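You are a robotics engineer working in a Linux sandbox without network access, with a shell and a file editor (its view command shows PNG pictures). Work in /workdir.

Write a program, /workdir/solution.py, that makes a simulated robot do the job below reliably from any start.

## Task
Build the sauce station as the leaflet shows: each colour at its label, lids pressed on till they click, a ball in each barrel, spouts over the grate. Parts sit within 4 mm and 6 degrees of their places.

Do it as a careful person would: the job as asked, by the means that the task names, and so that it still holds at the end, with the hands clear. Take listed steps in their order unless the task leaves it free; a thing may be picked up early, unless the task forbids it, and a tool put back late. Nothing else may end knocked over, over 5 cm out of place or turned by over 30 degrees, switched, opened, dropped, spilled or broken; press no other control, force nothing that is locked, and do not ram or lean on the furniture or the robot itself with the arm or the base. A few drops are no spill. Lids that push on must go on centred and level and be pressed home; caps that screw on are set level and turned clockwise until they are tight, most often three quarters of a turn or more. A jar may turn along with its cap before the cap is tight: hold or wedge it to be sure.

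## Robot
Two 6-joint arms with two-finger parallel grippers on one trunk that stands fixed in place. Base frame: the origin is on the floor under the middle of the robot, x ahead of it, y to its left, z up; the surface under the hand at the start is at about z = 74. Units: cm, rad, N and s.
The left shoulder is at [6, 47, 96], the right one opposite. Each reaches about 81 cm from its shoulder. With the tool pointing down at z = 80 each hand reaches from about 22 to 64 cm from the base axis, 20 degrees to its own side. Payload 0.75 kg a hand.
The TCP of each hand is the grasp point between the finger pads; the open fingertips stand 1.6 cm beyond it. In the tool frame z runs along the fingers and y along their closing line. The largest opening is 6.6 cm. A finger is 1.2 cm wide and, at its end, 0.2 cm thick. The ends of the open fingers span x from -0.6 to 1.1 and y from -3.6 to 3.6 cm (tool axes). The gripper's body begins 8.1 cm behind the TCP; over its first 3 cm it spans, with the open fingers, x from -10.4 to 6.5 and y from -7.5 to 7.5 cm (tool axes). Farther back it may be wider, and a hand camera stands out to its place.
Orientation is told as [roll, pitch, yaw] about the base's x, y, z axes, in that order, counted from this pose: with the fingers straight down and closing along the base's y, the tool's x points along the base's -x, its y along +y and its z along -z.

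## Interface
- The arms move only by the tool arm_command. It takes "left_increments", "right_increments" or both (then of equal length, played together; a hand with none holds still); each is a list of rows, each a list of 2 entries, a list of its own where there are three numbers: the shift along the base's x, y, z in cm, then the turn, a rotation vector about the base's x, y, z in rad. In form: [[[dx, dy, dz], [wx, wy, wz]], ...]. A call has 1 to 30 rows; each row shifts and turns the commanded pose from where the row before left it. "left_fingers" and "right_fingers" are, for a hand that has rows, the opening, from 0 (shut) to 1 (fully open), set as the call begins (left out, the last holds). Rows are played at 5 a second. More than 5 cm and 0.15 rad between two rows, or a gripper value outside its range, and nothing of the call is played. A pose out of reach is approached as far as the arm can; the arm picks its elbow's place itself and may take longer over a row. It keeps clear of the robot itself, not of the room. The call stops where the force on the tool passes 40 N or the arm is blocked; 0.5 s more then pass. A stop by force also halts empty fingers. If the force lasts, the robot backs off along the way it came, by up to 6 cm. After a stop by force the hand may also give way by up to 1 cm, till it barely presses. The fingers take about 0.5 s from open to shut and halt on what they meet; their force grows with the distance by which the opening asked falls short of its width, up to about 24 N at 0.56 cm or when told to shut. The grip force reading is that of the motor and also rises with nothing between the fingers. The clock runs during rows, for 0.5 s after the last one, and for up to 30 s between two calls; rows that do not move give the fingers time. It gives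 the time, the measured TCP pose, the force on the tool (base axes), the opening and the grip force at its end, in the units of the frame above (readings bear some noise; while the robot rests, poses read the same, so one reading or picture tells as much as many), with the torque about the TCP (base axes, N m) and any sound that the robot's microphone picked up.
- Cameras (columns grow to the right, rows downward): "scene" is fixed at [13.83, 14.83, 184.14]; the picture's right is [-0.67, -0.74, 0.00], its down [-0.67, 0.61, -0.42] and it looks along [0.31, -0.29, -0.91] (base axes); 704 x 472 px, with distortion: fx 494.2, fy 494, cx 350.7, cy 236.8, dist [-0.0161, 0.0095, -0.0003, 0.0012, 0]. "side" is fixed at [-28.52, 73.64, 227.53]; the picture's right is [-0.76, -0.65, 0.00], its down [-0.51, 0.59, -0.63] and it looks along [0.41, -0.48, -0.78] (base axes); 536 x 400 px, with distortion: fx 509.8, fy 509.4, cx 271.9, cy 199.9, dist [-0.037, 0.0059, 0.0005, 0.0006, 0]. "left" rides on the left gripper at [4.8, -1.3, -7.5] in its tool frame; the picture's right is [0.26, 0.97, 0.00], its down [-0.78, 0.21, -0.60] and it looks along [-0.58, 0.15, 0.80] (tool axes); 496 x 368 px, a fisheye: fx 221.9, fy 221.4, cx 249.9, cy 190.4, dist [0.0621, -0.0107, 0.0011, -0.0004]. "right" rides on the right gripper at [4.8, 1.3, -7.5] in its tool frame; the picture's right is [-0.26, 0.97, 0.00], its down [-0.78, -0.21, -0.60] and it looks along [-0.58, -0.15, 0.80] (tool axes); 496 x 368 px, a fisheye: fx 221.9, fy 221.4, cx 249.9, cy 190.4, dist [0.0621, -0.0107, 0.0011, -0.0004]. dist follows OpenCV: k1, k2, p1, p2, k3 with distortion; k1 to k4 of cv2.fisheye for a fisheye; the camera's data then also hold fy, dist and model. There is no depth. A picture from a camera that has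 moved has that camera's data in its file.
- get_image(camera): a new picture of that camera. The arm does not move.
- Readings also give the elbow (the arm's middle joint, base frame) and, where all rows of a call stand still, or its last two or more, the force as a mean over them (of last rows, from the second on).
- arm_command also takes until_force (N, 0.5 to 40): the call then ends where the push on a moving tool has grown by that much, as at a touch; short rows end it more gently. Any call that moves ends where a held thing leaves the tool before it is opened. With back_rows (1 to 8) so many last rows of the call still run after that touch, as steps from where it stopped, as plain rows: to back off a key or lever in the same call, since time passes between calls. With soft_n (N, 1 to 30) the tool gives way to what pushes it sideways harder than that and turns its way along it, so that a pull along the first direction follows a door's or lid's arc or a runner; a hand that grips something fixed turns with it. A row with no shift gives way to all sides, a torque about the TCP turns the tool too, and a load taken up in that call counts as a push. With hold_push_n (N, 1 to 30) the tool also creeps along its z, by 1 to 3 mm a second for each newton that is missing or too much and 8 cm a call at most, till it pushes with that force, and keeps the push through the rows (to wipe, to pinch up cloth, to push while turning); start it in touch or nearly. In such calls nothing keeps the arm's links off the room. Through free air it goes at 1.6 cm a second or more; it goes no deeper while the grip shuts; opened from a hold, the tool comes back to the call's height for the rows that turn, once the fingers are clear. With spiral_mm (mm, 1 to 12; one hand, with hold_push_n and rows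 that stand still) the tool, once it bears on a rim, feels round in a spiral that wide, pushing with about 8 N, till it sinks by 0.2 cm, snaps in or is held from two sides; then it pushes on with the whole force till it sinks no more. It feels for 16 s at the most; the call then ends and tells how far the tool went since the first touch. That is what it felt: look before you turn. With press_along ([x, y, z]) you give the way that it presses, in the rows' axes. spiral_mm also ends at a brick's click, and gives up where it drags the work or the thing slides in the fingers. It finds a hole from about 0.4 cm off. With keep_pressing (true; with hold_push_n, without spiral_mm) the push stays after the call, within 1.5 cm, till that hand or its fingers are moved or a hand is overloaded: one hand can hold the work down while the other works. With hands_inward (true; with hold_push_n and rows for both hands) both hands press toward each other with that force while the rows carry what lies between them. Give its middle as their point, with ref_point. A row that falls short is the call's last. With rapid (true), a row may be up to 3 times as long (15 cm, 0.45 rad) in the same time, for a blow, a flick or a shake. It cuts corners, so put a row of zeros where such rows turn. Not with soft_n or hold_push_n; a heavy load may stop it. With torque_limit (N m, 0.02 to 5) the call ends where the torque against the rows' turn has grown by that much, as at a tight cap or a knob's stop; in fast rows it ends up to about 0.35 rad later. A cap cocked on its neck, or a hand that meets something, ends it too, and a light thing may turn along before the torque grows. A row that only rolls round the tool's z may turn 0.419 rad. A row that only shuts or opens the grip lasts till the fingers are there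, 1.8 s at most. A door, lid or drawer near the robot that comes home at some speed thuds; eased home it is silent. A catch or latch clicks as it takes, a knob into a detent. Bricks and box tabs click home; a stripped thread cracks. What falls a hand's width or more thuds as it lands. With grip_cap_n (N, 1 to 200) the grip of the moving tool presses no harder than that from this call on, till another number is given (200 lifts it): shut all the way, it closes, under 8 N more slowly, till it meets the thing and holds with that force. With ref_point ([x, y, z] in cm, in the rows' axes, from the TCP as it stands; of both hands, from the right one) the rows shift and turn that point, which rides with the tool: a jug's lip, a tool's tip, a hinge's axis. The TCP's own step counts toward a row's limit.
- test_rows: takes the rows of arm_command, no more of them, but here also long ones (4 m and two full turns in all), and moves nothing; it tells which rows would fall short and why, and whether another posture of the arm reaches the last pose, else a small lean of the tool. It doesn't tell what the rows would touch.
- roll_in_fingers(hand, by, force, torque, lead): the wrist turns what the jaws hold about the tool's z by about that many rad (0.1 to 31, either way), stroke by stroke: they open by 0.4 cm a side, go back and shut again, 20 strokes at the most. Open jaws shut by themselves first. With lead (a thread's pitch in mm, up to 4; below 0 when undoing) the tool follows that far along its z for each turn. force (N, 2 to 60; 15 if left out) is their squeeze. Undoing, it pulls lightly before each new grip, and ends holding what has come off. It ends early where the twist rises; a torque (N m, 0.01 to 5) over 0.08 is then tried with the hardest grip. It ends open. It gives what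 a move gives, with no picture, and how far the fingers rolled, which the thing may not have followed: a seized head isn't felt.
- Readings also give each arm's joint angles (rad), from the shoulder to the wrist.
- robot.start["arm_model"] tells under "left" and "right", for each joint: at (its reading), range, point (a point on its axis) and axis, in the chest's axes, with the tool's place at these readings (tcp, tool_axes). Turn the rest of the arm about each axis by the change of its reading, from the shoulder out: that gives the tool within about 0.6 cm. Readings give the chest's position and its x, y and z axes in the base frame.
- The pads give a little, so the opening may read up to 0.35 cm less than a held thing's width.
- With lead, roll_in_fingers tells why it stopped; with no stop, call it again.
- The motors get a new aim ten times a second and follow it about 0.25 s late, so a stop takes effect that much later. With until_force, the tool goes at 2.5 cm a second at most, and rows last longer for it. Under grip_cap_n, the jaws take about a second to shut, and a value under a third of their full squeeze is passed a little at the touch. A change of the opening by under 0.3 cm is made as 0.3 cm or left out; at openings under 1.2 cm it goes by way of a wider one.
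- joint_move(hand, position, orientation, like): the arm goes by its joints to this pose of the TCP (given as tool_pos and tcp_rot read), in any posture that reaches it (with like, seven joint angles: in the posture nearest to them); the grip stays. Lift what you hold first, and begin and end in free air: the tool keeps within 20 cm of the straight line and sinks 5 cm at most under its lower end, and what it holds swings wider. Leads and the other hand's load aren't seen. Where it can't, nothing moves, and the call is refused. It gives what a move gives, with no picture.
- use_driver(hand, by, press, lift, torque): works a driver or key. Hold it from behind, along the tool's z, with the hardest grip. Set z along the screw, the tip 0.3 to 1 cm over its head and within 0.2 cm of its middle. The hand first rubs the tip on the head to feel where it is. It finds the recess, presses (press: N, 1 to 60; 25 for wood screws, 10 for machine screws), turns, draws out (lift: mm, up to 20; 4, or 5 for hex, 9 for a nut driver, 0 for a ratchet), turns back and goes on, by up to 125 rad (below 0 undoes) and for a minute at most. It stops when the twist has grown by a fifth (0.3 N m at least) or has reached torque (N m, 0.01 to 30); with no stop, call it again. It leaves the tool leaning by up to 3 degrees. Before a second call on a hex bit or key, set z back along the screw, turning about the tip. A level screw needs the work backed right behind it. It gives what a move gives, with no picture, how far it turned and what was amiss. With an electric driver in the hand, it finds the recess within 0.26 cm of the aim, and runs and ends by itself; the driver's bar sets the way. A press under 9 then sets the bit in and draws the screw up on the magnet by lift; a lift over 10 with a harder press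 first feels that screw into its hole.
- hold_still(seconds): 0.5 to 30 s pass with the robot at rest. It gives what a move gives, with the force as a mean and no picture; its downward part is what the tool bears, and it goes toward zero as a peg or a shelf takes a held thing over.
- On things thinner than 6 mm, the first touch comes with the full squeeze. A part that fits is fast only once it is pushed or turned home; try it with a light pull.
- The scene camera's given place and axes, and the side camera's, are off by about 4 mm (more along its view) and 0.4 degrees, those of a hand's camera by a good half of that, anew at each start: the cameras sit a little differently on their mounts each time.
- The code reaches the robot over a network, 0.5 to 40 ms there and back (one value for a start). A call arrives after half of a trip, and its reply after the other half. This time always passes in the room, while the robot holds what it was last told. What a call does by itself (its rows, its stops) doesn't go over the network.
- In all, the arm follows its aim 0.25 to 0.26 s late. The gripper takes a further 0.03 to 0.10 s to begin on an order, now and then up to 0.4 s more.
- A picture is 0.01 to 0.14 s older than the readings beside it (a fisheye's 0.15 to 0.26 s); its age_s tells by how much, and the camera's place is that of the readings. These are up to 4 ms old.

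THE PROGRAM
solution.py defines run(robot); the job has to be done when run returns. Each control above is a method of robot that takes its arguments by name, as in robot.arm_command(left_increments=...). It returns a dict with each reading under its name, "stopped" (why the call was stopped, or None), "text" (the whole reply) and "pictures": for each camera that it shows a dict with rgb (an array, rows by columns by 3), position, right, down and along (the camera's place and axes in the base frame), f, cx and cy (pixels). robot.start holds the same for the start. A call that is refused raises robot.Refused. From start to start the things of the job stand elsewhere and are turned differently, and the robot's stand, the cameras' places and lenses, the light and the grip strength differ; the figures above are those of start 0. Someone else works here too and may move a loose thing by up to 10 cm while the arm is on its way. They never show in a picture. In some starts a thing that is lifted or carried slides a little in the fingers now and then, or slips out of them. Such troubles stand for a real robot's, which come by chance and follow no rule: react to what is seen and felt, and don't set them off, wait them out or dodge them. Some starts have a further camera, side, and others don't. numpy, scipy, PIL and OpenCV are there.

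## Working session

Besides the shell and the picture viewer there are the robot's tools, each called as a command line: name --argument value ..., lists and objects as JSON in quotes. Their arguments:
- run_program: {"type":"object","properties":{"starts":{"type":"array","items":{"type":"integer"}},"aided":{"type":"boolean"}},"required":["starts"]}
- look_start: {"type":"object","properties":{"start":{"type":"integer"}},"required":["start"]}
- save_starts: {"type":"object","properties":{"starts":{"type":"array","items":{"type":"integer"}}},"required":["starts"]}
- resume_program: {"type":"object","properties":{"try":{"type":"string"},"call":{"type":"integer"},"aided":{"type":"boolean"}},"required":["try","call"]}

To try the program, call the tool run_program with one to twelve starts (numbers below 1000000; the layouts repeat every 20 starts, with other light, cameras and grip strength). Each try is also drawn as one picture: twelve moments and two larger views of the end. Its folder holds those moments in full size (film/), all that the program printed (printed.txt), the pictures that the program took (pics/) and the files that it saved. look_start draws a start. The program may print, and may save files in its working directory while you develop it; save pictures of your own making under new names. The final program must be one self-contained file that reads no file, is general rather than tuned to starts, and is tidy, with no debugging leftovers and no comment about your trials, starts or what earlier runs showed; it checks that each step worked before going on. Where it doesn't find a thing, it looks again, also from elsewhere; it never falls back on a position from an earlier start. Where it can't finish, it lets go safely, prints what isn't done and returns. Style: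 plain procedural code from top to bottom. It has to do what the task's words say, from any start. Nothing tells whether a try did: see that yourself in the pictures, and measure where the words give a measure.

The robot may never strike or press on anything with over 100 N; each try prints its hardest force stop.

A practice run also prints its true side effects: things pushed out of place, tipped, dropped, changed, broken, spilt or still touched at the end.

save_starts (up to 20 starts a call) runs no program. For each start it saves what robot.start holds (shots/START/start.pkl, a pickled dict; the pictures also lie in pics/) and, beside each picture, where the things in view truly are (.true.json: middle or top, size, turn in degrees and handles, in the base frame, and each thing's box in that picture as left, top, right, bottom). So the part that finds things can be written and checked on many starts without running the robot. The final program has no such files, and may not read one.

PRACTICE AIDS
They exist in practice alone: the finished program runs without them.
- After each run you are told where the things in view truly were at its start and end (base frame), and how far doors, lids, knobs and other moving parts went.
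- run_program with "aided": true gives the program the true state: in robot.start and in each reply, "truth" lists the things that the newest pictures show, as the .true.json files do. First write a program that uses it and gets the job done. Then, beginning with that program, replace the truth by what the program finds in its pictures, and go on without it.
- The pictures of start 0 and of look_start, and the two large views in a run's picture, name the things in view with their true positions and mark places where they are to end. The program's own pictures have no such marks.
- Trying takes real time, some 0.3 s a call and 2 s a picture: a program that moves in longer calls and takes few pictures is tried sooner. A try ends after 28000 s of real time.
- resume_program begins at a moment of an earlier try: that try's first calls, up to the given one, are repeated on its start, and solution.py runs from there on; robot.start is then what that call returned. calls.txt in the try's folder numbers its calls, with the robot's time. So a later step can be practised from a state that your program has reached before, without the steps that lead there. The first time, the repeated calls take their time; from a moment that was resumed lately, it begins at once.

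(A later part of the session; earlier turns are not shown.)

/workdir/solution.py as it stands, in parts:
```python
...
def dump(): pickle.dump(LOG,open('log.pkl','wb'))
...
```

View /workdir/runs/004_start1/pics/003_scene.png

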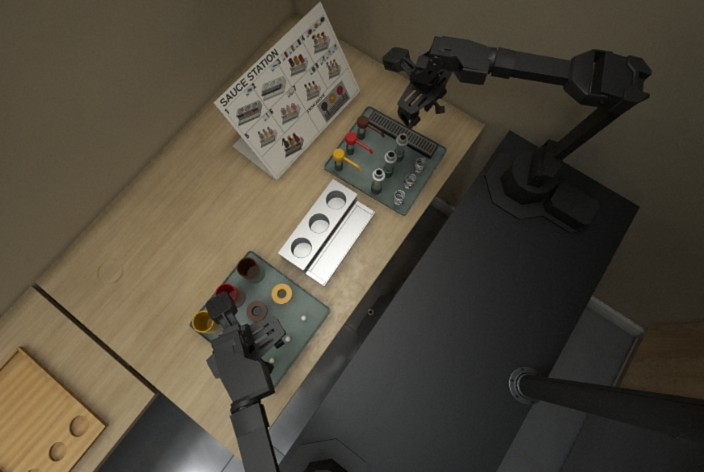

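```bash
mkdir -p /workdir/src; cd /workdir; cat > src/a_geometry.py <<'E'
"""Builds the sauce station: grate, jars, lids, barrels, balls, springs and plungers.

One Kalman filter holds the arms' errors, the cameras' places and the poses of all things; it is
fed by fitting the things' edges in the pictures. Lengths are in cm, angles in rad unless said.
"""
import cv2
import numpy as np
from scipy.spatial.transform import Rotation

HANDS = ("left", "right")
OTHER = {"left": "right", "right": "left"}
TABLE_Z = 74.0
RANDOM = np.random.default_rng(0)


# ---------------------------------------------------------------- poses

def spin(axis, angle):
    c, s = np.cos(angle), np.sin(angle)
    i, j = (axis + 1) % 3, (axis + 2) % 3
    turn = np.eye(3)
    turn[i, i], turn[i, j], turn[j, i], turn[j, j] = c, -s, s, c
    return turn


def pose(place=(0, 0, 0), turn=np.eye(3)):
    out = np.eye(4)
    out[:3, :3], out[:3, 3] = turn, place
    return out


def flat_pose(x, y, z=0.0, yaw=0.0):
    return pose((x, y, z), spin(2, yaw))


def inverse(frame):
    return pose(-frame[:3, :3].T @ frame[:3, 3], frame[:3, :3].T)


def apply(frame, points):
    return np.asarray(points, float) @ frame[:3, :3].T + frame[:3, 3]


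def shifted(frame, shift):
    return pose(frame[:3, 3] + shift, frame[:3, :3])


def nudges(steps):
    """Poses for rows of [shift, rotation vector]."""
    out = np.tile(np.eye(4), (len(steps), 1, 1))
    out[:, :3, :3], out[:, :3, 3] = Rotation.from_rotvec(steps[:, 3:]).as_matrix(), steps[:, :3]
    return out


def turn_between(start, end):
    return Rotation.from_matrix(end[:3, :3] @ start[:3, :3].T).as_rotvec()


def unit(vectors):
    return vectors / (np.linalg.norm(vectors, axis=-1, keepdims=True) + 1e-12)


def wrap(angle):
    return (angle + np.pi) % (2 * np.pi) - np.pi


def yaw_of(frame):
    return np.arctan2(frame[1, 0], frame[0, 0])


def lean_of(frame):
    return np.arccos(np.clip(frame[2, 2], -1, 1))


# ---------------------------------------------------------------- the arms' kinematics and bodies

SHOULDER = {"left": np.array([6.0, 47.0, 96.0]), "right": np.array([6.0, -47.0, 96.0])}
JOINT_SIGNS = {"left": np.array([-1, 1, 1, -1, 1, -1]), "right": np.ones(6)}
JOINT_AXES = (2, 1, 1, 2, 1, 2)
UPPER_ARM, FOREARM, TOOL_LENGTH = np.array([6.0, 0.0, 30.0]), 30.0, 19.97
LINKS = np.array([(0, 0, 0), UPPER_ARM, (0, 0, FOREARM), (0, 0, 0), (0, 0, 0), (0, 0, TOOL_LENGTH)])
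ELBOW_STRAIGHT = np.arctan2(UPPER_ARM[0], UPPER_ARM[2])
JOINT_LOW = np.array([-2.0, -1.5, ELBOW_STRAIGHT + 0.3, -2.8, 0.2, -2.8])
JOINT_HIGH = np.array([2.0, 1.17, 2.9, 2.8, 2.1, 2.8])
TOOL_DOWN = np.diag([-1.0, 1.0, -1.0])
FULL_WIDTH, FINGERTIP = 6.6, 1.6


def forward(hand, joints):
    """The tool's pose, and a point on each joint's axis and that axis."""
    place, turn, points, axes = SHOULDER[hand], np.eye(3), [], []
    for angle, axis, link in zip(joints, JOINT_AXES, LINKS):
        points.append(place)
        axes.append(turn[:, axis])
        turn = turn @ spin(axis, angle)
        place = place + turn @ link
    return pose(place, turn), np.array(points), np.array(axes)


def backward(hand, tool):
    """Joint angles for a tool pose, elbow up and wrist bent down; None out of reach."""
    wrist = tool[:3, 3] - TOOL_LENGTH * tool[:3, 2] - SHOULDER[hand]
    upper = np.linalg.norm(UPPER_ARM)
    cosine = (wrist @ wrist - upper ** 2 - FOREARM ** 2) / (2 * upper * FOREARM)
    if abs(cosine) > 1:
        return None
    bend, waist = np.arccos(cosine), np.arctan2(wrist[1], wrist[0])
    shoulder = (np.arctan2(np.hypot(*wrist[:2]), wrist[2]) - ELBOW_STRAIGHT
                - np.arctan2(FOREARM * np.sin(bend), upper + FOREARM * cosine))
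    elbow = bend + ELBOW_STRAIGHT
    rest = (spin(2, waist) @ spin(1, shoulder + elbow)).T @ tool[:3, :3]
    return np.array([waist, shoulder, elbow, np.arctan2(rest[1, 2], rest[0, 2]),
                     lean_of(rest), np.arctan2(rest[2, 1], -rest[2, 0])])


def tool_turn(azimuth, tilt, roll=0.0):
    """The fingers point down, tilted towards the azimuth; the hand's camera is then underneath."""
    return spin(2, azimuth) @ spin(0, roll) @ spin(1, -tilt) @ TOOL_DOWN


def bearing(hand, point):
    return np.arctan2(point[1] - SHOULDER[hand][1], point[0] - SHOULDER[hand][0])


def hand_balls(hand, width):
    """The gripper as rows of [x, y, z, radius] in the tool frame."""
    balls = [(x * half, side * (width / 2 + size), z, size) for side in (-1, 1) for x in (-1, 0, 1)
             for z, half, size in ((1.35, 0.4, 0.22), (0.85, 0.55, 0.3), (0.2, 0.7, 0.45), (-0.6, 0.85, 0.62),
                                   (-1.6, 1.05, 0.85), (-2.8, 1.25, 1.15), (-4.3, 1.35, 1.45), (-6.2, 1.2, 1.5))]
    balls += [(x, y, -8.6, 1.5) for x in (-1.3, 1.3) for y in np.linspace(-6.4, 6.4, 7)]
    balls += [(5.4, -1.3 if hand == "left" else 1.3, -8.2, 1.4), (3.8, 0, -10, 1.3), (0, 0, -12, 4), (0, 0, -16, 4)]
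    balls += [(x, y, -11.5, 2.6) for x in (-5.5, -9) for y in (-1.3, 1.3)]
    return np.array(balls)


def arm_balls(hand, joints):
    _, points, _ = forward(hand, joints)
    middles = np.r_[np.linspace(points[1], points[2], 7), np.linspace(points[2], points[3], 9)]
    return np.c_[middles, np.full(len(middles), 3.8)]
E
cat > src/c_state.py <<'E'


# ---------------------------------------------------------------- what is known, and how well

NODES = {}
FILTER = {"cov": np.zeros((0, 0))}
ARMS = {}
JOINT_ERROR = np.radians([0.5, 0.6, 0.8, 1.5, 2.0, 4.0])
HAND_SLACK = np.array([0.08, 0.08, 0.08, 0.005, 0.005, 0.005])


def spread(across, along, lean, yaw):
    """Standard deviations of a pose in its own axes; the angles are given in degrees."""
    return np.array([across, across, along, *np.radians([lean, lean, yaw])])


def put(name, parent, local, sigma, kind=None):
    """Sets a node's pose in its parent's frame and forgets what was known of it."""
    if name not in NODES:
        size = len(FILTER["cov"])
        NODES[name] = {"at": slice(size, size + 6), "kind": kind}
        FILTER["cov"] = np.pad(FILTER["cov"], (0, 6))
    node = NODES[name]
    node.update(parent=parent, pose=local, lost=False)
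    FILTER["cov"][node["at"], :] = FILTER["cov"][:, node["at"]] = 0
    loosen(name, sigma)


def loosen(name, sigma):
    at = NODES[name]["at"]
    FILTER["cov"][at, at] += np.diag(np.square(sigma))


def locate(name):
    """A node's pose in the base frame, and the matrix from the filter's errors to its twist."""
    node = NODES[name]
    if node["parent"]:
        frame, twist = locate(node["parent"])
    else:
        frame, twist = np.eye(4), np.zeros((6, len(FILTER["cov"])))
    if name in HANDS:
        frame, points, axes = forward(name, ARMS[name]["joints"] + NODES[name + " joints"]["pose"])
        twist[:, NODES[name + " joints"]["at"]] = np.c_[np.cross(points, axes), axes].T
    frame = frame @ node["pose"]
    turn = frame[:3, :3]
    twist[:, node["at"]] = np.block([[turn, np.cross(frame[:3, 3], turn.T).T], [np.zeros((3, 3)), turn]])
    return frame, twist


def where(name):
    return locate(name)[0]


def rides_on(name, carrier):
    return name is not None and (name == carrier or rides_on(NODES[name]["parent"], carrier))


def correct(step):
    for node in NODES.values():
        part = step[node["at"]]
        if node["pose"].ndim == 1:
            node["pose"] = node["pose"] + part
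        elif part.any():
            node["pose"] = node["pose"] @ nudges(part[None])[0]


def renew_slack(hand, distance):
    """What the joints' offsets leave unexplained changes as the hand moves."""
    keep, node = np.exp(-(distance + 0.3) / 20), NODES[hand]
    error = np.r_[node["pose"][:3, 3], turn_between(np.eye(4), node["pose"])]
    node["pose"] = nudges(keep * error[None])[0]
    FILTER["cov"][node["at"], :] *= keep
    FILTER["cov"][:, node["at"]] *= keep
    loosen(hand, np.sqrt(1 - keep ** 2) * HAND_SLACK)


def camera_pose(picture):
    axes = np.array([picture["right"], picture["down"], picture["along"]], float).T
    return pose(picture["position"], Rotation.from_matrix(axes).as_matrix())


def take_readings(reply):
    for hand in HANDS:
        ARMS[hand].update(joints=np.array(reply[hand + "_joint angles"])[[0, 1, 3, 4, 5, 6]] * JOINT_SIGNS[hand],
                          width=reply[hand + "_gripper_width"], force=np.array(reply[hand + "_force"]))


def begin(start):
    NODES.clear()
    FILTER["cov"] = np.zeros((0, 0))
    for hand in HANDS:
        ARMS[hand] = {"lag": LAG_GUESS.copy(), "lag cov": np.array([np.diag(row ** 2) for row in LAG_DOUBT])}
    take_readings(start)
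    put("table", None, flat_pose(0, 0, TABLE_Z), spread(0, 0.2, 0, 0))
    put("scene camera", None, camera_pose(start["pictures"]["scene"]), spread(0.45, 0.8, 0.4, 0.4))
    for hand in HANDS:
        read = pose(start[hand + "_tool_pos"], Rotation.from_euler("xyz", start[hand + "_tcp_rot"]).as_matrix() @ TOOL_DOWN)
        put(hand + " joints", None, np.zeros(6), JOINT_ERROR)
        put(hand, None, np.eye(4), HAND_SLACK, "fingers")
        put(hand + " camera", hand, inverse(read) @ camera_pose(start["pictures"][hand]), spread(0.25, 0.3, 0.3, 0.3))
E
cat > src/e_motion.py <<'E'


# ---------------------------------------------------------------- moving

# A joint rests off its aim by: a bias, a share of its load, and friction that grows with the load.
LAG_GUESS = 1e-3 * np.array([[0, 0, 3, 0], [0, 2.5, 5, 1.4], [0, 1.8, 4, 1.5], [0, 0, 3, 0], [0, 0, 3, 0], [0, 0, 3, 0]])
LAG_DOUBT = 1e-3 * np.array([[2, 0, 2, 0], [5, 1, 4, 0.6], [4, 1, 3, 0.8], [3, 8, 2, 3], [3, 5, 2, 2], [3, 8, 2, 3]])
STIFFNESS = np.array([43.0, 265.0, 227.0, 10.0, 37.0, 10.4])


def joint_torques(hand, joints, point, force):
    """What a force at a point of the hand does to each joint, in N m."""
    _, points, axes = forward(hand, joints)
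    return np.cross(axes, point - points) @ force / 100


def lag_terms(hand, joints, way):
    tool, points, axes = forward(hand, joints)
    load = np.zeros(6)
    for joint_count, weight, middle in ((2, 8, (points[1] + 2 * points[2]) / 3), (3, 7, (points[2] + points[3]) / 2),
                                        (6, 8, apply(tool, (-1, 0, -12)))):
        load[:joint_count] -= weight / 100 * np.cross(axes, middle - points)[:joint_count, 2]
    return np.c_[np.ones(6), load, -way, -way * abs(load)]


def expected_lag(hand, joints, way):
    return (lag_terms(hand, joints, way) * ARMS[hand]["lag"]).sum(1)


def learn_lag(hand, way, distance):
    arm = ARMS[hand]
    arm["lag cov"][:, 0, 0] += (3e-4 + 1e-4 * min(distance, 20)) ** 2
    terms = lag_terms(hand, arm["joints"], way)
    for j in np.nonzero(way)[0]:
        link = arm["lag cov"][j] @ terms[j]
        gain = link / (terms[j] @ link + 1.5e-3 ** 2)
        surprise = arm["joints"][j] - arm["aim"][j] - terms[j] @ arm["lag"][j]
        arm["lag"][j] += gain * np.clip(surprise, -0.015, 0.015)
        arm["lag cov"][j] -= np.outer(gain, link)


def joints_for(hand, tool):
    """The readings at which the tool truly has this pose; None where the arm cannot work."""
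    joints = backward(hand, tool @ inverse(NODES[hand]["pose"]))
    if joints is None:
        return None
    joints = joints - NODES[hand + " joints"]["pose"]
    return joints if (joints > JOINT_LOW).all() and (joints < JOINT_HIGH).all() else None


def straight_path(hand, start, goal, step):
    """Joint angles along a straight line of the tool, or None."""
    shift, turn = goal[:3, 3] - start[:3, 3], turn_between(start, goal)
    count = int(np.ceil(max(np.linalg.norm(shift), 30 * np.linalg.norm(turn), 1e-6) / step))
    path = [joints_for(hand, pose(start[:3, 3] + part * shift, Rotation.from_rotvec(part * turn).as_matrix() @ start[:3, :3]))
            for part in np.arange(1, count + 1) / count]
    return None if any(joints is None for joints in path) else path


def swing_path(start, goal, step=3.0):
    """Joint angles on a straight line of the joints, eased at both ends."""
    count = 1 + int(np.linalg.norm((goal - start) * [60, 50, 40, 25, 25, 25]) * 1.3 / step)
    parts = np.arange(1, count + 1) / count
    return [start + (goal - start) * (part - 0.8 * np.sin(2 * np.pi * part) / (2 * np.pi)) for part in parts]


def sync(robot, hand, joints):
    """Gives the arm a known aim, from which later rows are counted."""
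    arm = ARMS[hand]
    arm["aim"] = joints - expected_lag(hand, joints, np.zeros(6))
    tool = forward(hand, arm["aim"])[0]
    take_readings(robot.joint_move(hand=hand, position=tool[:3, 3].tolist(),
                                   orientation=Rotation.from_matrix(tool[:3, :3] @ TOOL_DOWN).as_euler("xyz").tolist(),
                                   like=np.insert(arm["aim"] * JOINT_SIGNS[hand], 2, 0).tolist()))
    renew_slack(hand, 20)


def play(robot, hand, aims, width=None, rest=2, **options):
    """Sends the joints' aims as rows of the tool; gives all replies' text, or None after a stop."""
    arm, rows, text = ARMS[hand], [], ""
    last = forward(hand, arm["aim"])[0]
    for aim in aims:
        tool = forward(hand, aim)[0]
        shift, turn = tool[:3, 3] - last[:3, 3], turn_between(last, tool)
        count = 1 + int(max(np.linalg.norm(shift) / 4.9, np.linalg.norm(turn) / 0.145))
        rows += [[(shift / count).tolist(), (turn / count).tolist()]] * count
        last, arm["aim"] = tool, aim
    rows += [[[0, 0, 0], [0, 0, 0]]] * rest
    if width is not None:
        options[hand + "_fingers"] = float(np.clip(width / FULL_WIDTH, 0, 1))
    for first in range(0, len(rows), 30):
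        reply = robot.arm_command(**{hand + "_increments": rows[first:first + 30]}, **options)
        take_readings(reply)
        text += reply["text"]
        if reply["stopped"]:
            sync(robot, hand, arm["joints"])
            return None
    return text


def follow(robot, hand, path, width=None, free=True):
    """Leads the joints along a path, each aim set off by the lag that is expected there."""
    arm = ARMS[hand]
    before, last, way, aims = arm["joints"], arm["joints"], np.zeros(6), []
    lag = arm["joints"] - arm["aim"]
    for joints in path:
        moving = abs(joints - last) > 4e-4
        way, last = np.where(moving, np.sign(joints - last), way), np.where(moving, joints, last)
        aims.append(joints - np.where(way != 0, expected_lag(hand, joints, way), lag))
    done = play(robot, hand, aims, width) is not None
    distance = 40 * np.linalg.norm(arm["joints"] - before)
    renew_slack(hand, distance)
    if done and free:
        steps = np.diff([before] + list(path), axis=0)
        last_run = (steps * np.cumprod((steps * way > -1e-5)[::-1], axis=0)[::-1]).sum(0)
        learn_lag(hand, way * (abs(last_run + arm["joints"] - path[-1]) > 1e-3) * ((last_run + arm["joints"] - path[-1]) * way > 0), distance)
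    return done


def glide(robot, hand, goal, step=1.5, width=None, free=True):
    path = straight_path(hand, where(hand), goal, step)
    return path is not None and follow(robot, hand, path, width, free)


def settle(robot, hand, goal, point, within=0.08, tries=4):
    """Repeats a short move until a point that rides with the tool is where the goal puts it."""
    for _ in range(tries):
        miss = apply(goal, point) - apply(where(hand), point)
        if np.linalg.norm(miss * [1, 1, 0.5]) < within:
            return True
        if not glide(robot, hand, goal, 0.6):
            return False
    return False
E
cat > dev/harness.py <<'E'


# ================================================================ development only
import pickle as _pickle, time as _time, traceback as _tb, copy as _copy
LOG = []
_T0 = _time.time()
_main = run
_out = []
def _state():
    return _copy.deepcopy(dict(NODES=NODES, ARMS=ARMS, FILTER={"cov": FILTER["cov"].astype(np.float32)}))
def note(*a):
    s = " ".join(np.array2string(np.asarray(x), precision=2, suppress_small=True, max_line_width=200) if isinstance(x, (np.ndarray, np.floating, float)) else str(x) for x in a)
    _out.append(f"[{_Proxy.calls}] {s}")
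class _Proxy:
    calls = 0
    def __init__(self, robot): self._r = robot; self.start = robot.start; self.Refused = robot.Refused
    def __getattr__(self, name):
        f = getattr(self._r, name)
        def g(**kw):
            st = _state() if name == "get_image" else {h: _copy.deepcopy(ARMS[h]) for h in ARMS}
            r = f(**kw); _Proxy.calls += 1
            keep = {k: v for k, v in r.items() if k != "pictures"}
            if name == "get_image": keep["pictures"] = {c: {k: v for k, v in p.items() if k != "rgb"} for c, p in r["pictures"].items()}
            LOG.append(dict(call=_Proxy.calls, name=name, args=kw, reply=keep, state=st))
            if r.get("stopped"): note("STOPPED", r["stopped"])
            return r
        return g
def run(robot):
    np.set_printoptions(precision=2, suppress=True, linewidth=200)
    try:
        _main(_Proxy(robot))
    except Exception:
        _out.append(_tb.format_exc()); print(_tb.format_exc()[-600:])
    _pickle.dump(dict(log=LOG, start={k: v for k, v in robot.start.items() if k != "pictures"}, end=_state()), open("log.pkl", "wb"))
    open("notes.txt", "w").write("\n".join(_out) + "\n")
    print("calls", _Proxy.calls, "real", round(_time.time() - _T0), "cpu", round(_time.process_time()))
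E
cat > build.py <<'E'
import sys,glob,re
# build.py [final] [extra files...]: joins src/*.py; lines that end in '#dev' are left out of the final file
final='final' in sys.argv; extra=[a for a in sys.argv[1:] if a.endswith('.py')]
t=''.join(open(f).read() for f in sorted(glob.glob('src/*.py')))
if final: t=''.join(l for l in t.splitlines(True) if not l.rstrip().endswith('#dev'))
else:
    open('dev/lib.py','w').write(t+'\ndef note(*a):\n    if VERBOSE[0]: print(*a)\nVERBOSE=[False]\n')
    t+=''.join('\n'+open(f).read() for f in extra)+open('dev/harness.py').read()
if 'lib' not in sys.argv: open('solution.py','w').write(t)
compile(t,'solution.py','exec')
E
cat > dev/x_survey.py <<'E'
def aim_cam(hand, target, az, down, dist):
    mount = NODES[hand + " camera"]["pose"]
    R = tool_turn(az, np.radians(62 - down)); ray = spin(2, az) @ [np.cos(np.radians(down)), 0, -np.sin(np.radians(down))]
    return pose(np.array(target) - dist * ray - R @ mount[:3, 3], R)
def run(robot):
    begin(robot.start)
    T = robot.start["truth"]
    g = lambda n: np.mean([t["centre"] for t in T if n in t["name"]], 0)
    home = {h: joints_for(h, pose((30, s * 50, 106), tool_turn(0, 0.1))) for h, s in (("left", 1), ("right", -1))}
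    for h in HANDS: sync(robot, h, ARMS[h]["joints"])
    for h in HANDS: follow(robot, h, swing_path(ARMS[h]["joints"], home[h]))
    T = robot.get_image(camera="scene")["truth"]
    for h, c in (("left", (g("ball") + g("jar")) / 2), ("right", g("barrel") + [3, -3, 0])):
        for tgt, daz, down, dist, w in ((c, 0, 65, 34, 6.6), (c, 0.6 * (1 if h == "left" else -1), 45, 32, 6.6), (g("station"), 0, 45, 30, 6.6), (g("station"), 0.3 * (-1 if h == "left" else 1), 35, 26, 3.3), (c, -0.5 * (1 if h == "left" else -1), 50, 30, 1.3)):
            tgt = np.r_[tgt[:2], 77]
            P = aim_cam(h, tgt, bearing(h, tgt) + daz, down, dist); q = joints_for(h, P)
            if q is None: note("no", h, daz); continue
            follow(robot, h, swing_path(ARMS[h]["joints"], q), w)
            e = [where(h)[:3, 3] - P[:3, 3]]
            robot.get_image(camera=h)
            for k in range(2):
                P = shifted(P, RANDOM.normal(size=3) * 0.3); glide(robot, h, P, 0.6); e.append(where(h)[:3, 3] - P[:3, 3])
            P = shifted(P, (0, 0, 3)); glide(robot, h, P); e.append(where(h)[:3, 3] - P[:3, 3])
            note(h, np.array(e).ravel())
        follow(robot, h, swing_path(ARMS[h]["joints"], home[h]), 6.6)
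        note(ARMS[h]["lag"].T * 1e3)
E
python build.py dev/x_survey.py && echo ok
```

```text
ok
```

run_program --starts '[2,5]' --aided true

```text
start 2: the program ran to its end; ended at 111 s after 58 calls; force stops 0; side effects: none; picture: runs/007_start2/film.png
truly, at the start (base frame, cm): sauce station middle [54.0, -8.5, 77.3], turned -150.0 degrees; brown sauce jar middle [58.8, 12.5, 79.4], turned -90.0 degrees; pump barrel middle [49.0, -27.3, 80.4], turned -92.0 degrees; valve ball middle [39.8, 28.2, 75.2], turned -90.0 degrees; pump spring middle [41.5, -27.5, 76.6], turned -92.0 degrees; brown plunger middle [59.2, -40.8, 79.1], turned -92.0 degrees; yellow sauce jar middle [58.8, 29.9, 79.4], turned -90.0 degrees; pump barrel middle [48.8, -33.9, 80.4], turned -92.0 degrees; valve ball middle [39.8, 21.2, 75.2], turned -90.0 degrees; pump spring middle [41.3, -33.9, 76.6], turned -92.0 degrees; yellow plunger middle [59.6, -27.7, 79.1], turned -92.0 degrees; red sauce jar middle [58.8, 21.2, 79.4], turned -90.0 degrees; pump barrel middle [48.5, -40.5, 80.4], turned -92.0 degrees; valve ball middle [39.8, 14.2, 75.2], turned -90.0 degrees; pump spring middle [41.1, -40.3, 76.6], turned -92.0 degrees; red plunger middle [59.4, -34.2, 79.1], turned -92.0 degrees
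truly, at the end (base frame, cm): sauce station middle [54.0, -8.5, 77.3], turned -150.0 degrees; brown sauce jar middle [58.8, 12.5, 79.4], turned -90.0 degrees; pump barrel middle [49.0, -27.3, 80.4], turned -92.0 degrees; valve ball middle [39.8, 28.2, 75.2], turned -90.0 degrees; pump spring middle [41.5, -27.5, 76.6], turned -92.0 degrees; brown plunger middle [59.2, -40.8, 79.1], turned -92.0 degrees; yellow sauce jar middle [58.8, 29.9, 79.4], turned -90.0 degrees; pump barrel middle [48.8, -33.9, 80.4], turned -92.0 degrees; valve ball middle [39.8, 21.2, 75.2], turned -90.0 degrees; pump spring middle [41.3, -33.9, 76.6], turned -92.0 degrees; yellow plunger middle [59.6, -27.7, 79.1], turned -92.0 degrees; red sauce jar middle [58.8, 21.2, 79.4], turned -90.0 degrees; pump barrel middle [48.5, -40.5, 80.4], turned -92.0 degrees; valve ball middle [39.8, 14.2, 75.2], turned -90.0 degrees; pump spring middle [41.1, -40.3, 76.6], turned -92.0 degrees; red plunger middle [59.4, -34.2, 79.1], turned -92.0 degrees
calls 58 real 35 cpu 1

start 5: the program ran to its end; ended at 112 s after 58 calls; force stops 0; side effects: none; picture: runs/007_start5/film.png
truly, at the start (base frame, cm): sauce station middle [57.2, -2.6, 77.3], turned -90.0 degrees; brown sauce jar middle [66.8, 18.2, 79.4], turned -89.0 degrees; pump barrel middle [55.1, -21.5, 80.4], turned -88.0 degrees; valve ball middle [47.5, 33.6, 75.2], turned -89.0 degrees; pump spring middle [47.6, -22.2, 76.6], turned -88.0 degrees; brown plunger middle [66.0, -34.4, 79.1], turned -88.0 degrees; yellow sauce jar middle [66.5, 35.6, 79.4], turned -89.0 degrees; pump barrel middle [55.2, -28.1, 80.4], turned -88.0 degrees; valve ball middle [47.6, 26.6, 75.2], turned -89.0 degrees; pump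 spring middle [47.7, -28.6, 76.6], turned -88.0 degrees; yellow plunger middle [65.7, -21.2, 79.1], turned -88.0 degrees; red sauce jar middle [66.6, 26.9, 79.4], turned -89.0 degrees; pump barrel middle [55.4, -34.7, 80.4], turned -88.0 degrees; valve ball middle [47.8, 19.6, 75.2], turned -89.0 degrees; pump spring middle [47.9, -35.0, 76.6], turned -88.0 degrees; red plunger middle [65.9, -27.8, 79.1], turned -88.0 degrees
truly, at the end (base frame, cm): sauce station middle [57.2, -2.6, 77.3], turned -90.0 degrees; brown sauce jar middle [66.8, 18.2, 79.4], turned -89.0 degrees; pump barrel middle [55.1, -21.5, 80.4], turned -88.0 degrees; valve ball middle [47.5, 33.6, 75.2], turned -89.0 degrees; pump spring middle [47.6, -22.2, 76.6], turned -88.0 degrees; brown plunger middle [66.0, -34.4, 79.1], turned -88.0 degrees; yellow sauce jar middle [66.5, 35.6, 79.4], turned -89.0 degrees; pump barrel middle [55.2, -28.1, 80.4], turned -88.0 degrees; valve ball middle [47.6, 26.6, 75.2], turned -89.0 degrees; pump spring middle [47.7, -28.6, 76.6], turned -88.0 degrees; yellow plunger middle [65.7, -21.2, 79.1], turned -88.0 degrees; red sauce jar middle [66.6, 26.9, 79.4], turned -89.0 degrees; pump barrel middle [55.4, -34.7, 80.4], turned -88.0 degrees; valve ball middle [47.8, 19.6, 75.2], turned -89.0 degrees; pump spring middle [47.9, -35.0, 76.6], turned -88.0 degrees; red plunger middle [65.9, -27.8, 79.1], turned -88.0 degrees
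calls 58 real 34 cpu 1
```

```bash
cd /workdir; cat runs/007_start2/notes.txt; cat runs/007_start5/notes.txt; python - <<'E'
import pickle
L=pickle.load(open('runs/007_start2/log.pkl','rb'))['log']
print(L[6]['reply']['text']); print(L[4]['reply']['truth'][:2])
E
```

```text
[11] left [ 0.07 -0.07  0.07  0.08  0.13 -0.04  0.06 -0.05  0.14  0.03 -0.03 -0.16]
[16] left [-0.06  0.09 -0.15 -0.02  0.13 -0.1   0.06  0.03 -0.07  0.03 -0.1   0.04]
[21] left [-0.   -0.05  0.04 -0.03 -0.01 -0.13 -0.04 -0.02  0.04  0.15  0.01  0.  ]
[26] left [-0.11  0.    0.03  0.05  0.03 -0.17  0.05  0.   -0.11  0.02  0.07  0.1 ]
[31] left [-0.17 -0.06  0.   -0.15  0.11 -0.15 -0.02  0.09 -0.06  0.    0.01 -0.16]
[32] [[-1.79  1.79  3.2  -0.27 -4.38 -0.91]
 [ 0.    3.75  0.85  3.65  7.68  0.07]
 [ 2.06  9.38  3.18  2.07  2.61  2.48]
 [ 0.    1.3   0.91  0.87 -0.26  0.01]]
[37] right [ 0.07 -0.09  0.12  0.02  0.2  -0.1   0.14 -0.1  -0.01  0.13 -0.04  0.  ]
[42] right [-0.02 -0.04 -0.04 -0.1   0.01 -0.08  0.09  0.06  0.15  0.04  0.04 -0.05]
[47] right [ 0.12 -0.12  0.01 -0.04 -0.04  0.02 -0.1  -0.03 -0.15 -0.1  -0.01  0.18]
[52] right [-0.08  0.04 -0.04  0.07 -0.01  0.16 -0.03 -0.04 -0.15  0.04  0.1  -0.02]
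[57] right [-0.08  0.01 -0.07  0.03  0.01 -0.   -0.03  0.07 -0.13  0.02 -0.09  0.12]
[58] [[-0.14  4.95  1.19 -1.29  1.78 -0.93]
 [ 0.    2.63  2.03 12.39  1.99 -0.14]
 [ 2.82  6.24  2.84  0.96  4.7   1.63]
 [ 0.    1.92  1.34 -1.35  0.55 -0.  ]]
[11] left [ 0.14  0.06  0.18 -0.01 -0.05 -0.08 -0.   -0.05  0.01 -0.01  0.05 -0.16]
[16] left [-0.    0.06  0.05 -0.02  0.11  0.01 -0.11  0.04  0.    0.06  0.04  0.02]
[21] left [ 0.04 -0.13  0.05  0.04 -0.01  0.13 -0.03  0.    0.11  0.02  0.07 -0.14]
[26] left [-0.03  0.18 -0.06 -0.04  0.04 -0.13 -0.04  0.01  0.01  0.27 -0.09  0.11]
[31] left [-0.16 -0.09  0.11 -0.07  0.08 -0.27  0.16 -0.12  0.16 -0.06 -0.05  0.15]
[32] [[-0.87  8.02 -1.63 -2.96  0.91  6.17]
 [ 0.    2.74  1.1   4.61  1.29 -0.02]
 [ 2.1   6.67  2.47  1.79  2.15  3.22]
 [ 0.    1.75  1.15 -0.1  -0.55 -0.  ]]
[37] right [ 0.03 -0.07  0.15 -0.11  0.04  0.01  0.07 -0.03 -0.03  0.01  0.07  0.19]
[42] right [-0.13  0.07 -0.08  0.01  0.05  0.01  0.   -0.01 -0.09 -0.03 -0.06 -0.1 ]
[47] right [ 0.08  0.09  0.19 -0.04 -0.05 -0.14 -0.11 -0.1  -0.19  0.04 -0.07  0.16]
[52] right [-0.02 -0.01 -0.01  0.02 -0.02  0.05  0.03 -0.02 -0.05 -0.15  0.24  0.04]
[57] right [-0.01 -0.05 -0.    0.01  0.04 -0.04  0.09 -0.03 -0.02 -0.07 -0.04  0.01]
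[58] [[ 2.55  5.15  0.53 -1.98 -1.06  0.27]
 [ 0.    2.82  1.03  9.01  0.61 -0.03]
 [ 2.27  6.54  3.12  1.46  3.48  2.48]
 [ 0.    1.8   1.18  1.12 -0.09  0.  ]]
time: 22.8
left_tool_pos: [41.42, 27.37, 100.23]
left_tcp_rot: [0.002, 0.043, -0.536]
left_force: [-8.0, 4.9, -3.6]
left_mean force: [-7.51, 4.89, -2.82]
left_moment: [-0.03, 0.07, -0.04]
left_gripper_width: 6.59
left_finger_force: 0.1
left_joint angles: [0.508, 0.195, 0.0, 1.513, -0.002, 1.478, -0.03]
left_elbow: [16.2, 41.32, 124.29]
right_tool_pos: [29.89, -49.97, 105.68]
right_tcp_rot: [0.002, -0.091, 0.0]
right_force: [4.5, -0.5, 2.0]
right_mean force: [4.93, -0.17, 2.03]
right_moment: [0.01, 0.16, -0.01]
right_gripper_width: 6.59
right_finger_force: 0.1
right_joint angles: [-0.134, -0.45, 0.0, 2.023, 0.014, 1.48, -0.136]
right_elbow: [-1.59, -45.99, 125.59]
left joints allow a turn about the tool's z of: [2.967, -2.967]
chest position: [-0.01, 0.0, 96.01]
chest axes: [[1.0, 0.0, 0.0], [0.0, 1.0, 0.0], [0.0, 0.0, 1.0]]
[{'name': 'sauce station', 'centre': [54.0, -8.5, 77.3], 'size': [27.0, 15.3, 6.6], 'yaw': -150.0, 'tilt': 0, 'foot_top_z': [74.0, 80.6]}, {'name': 'brown sauce jar', 'centre': [58.8, 12.5, 79.4], 'size': [5.5, 5.5, 10.0], 'yaw': -90.0, 'tilt': 0, 'foot_top_z': [74.4, 84.4]}]
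```

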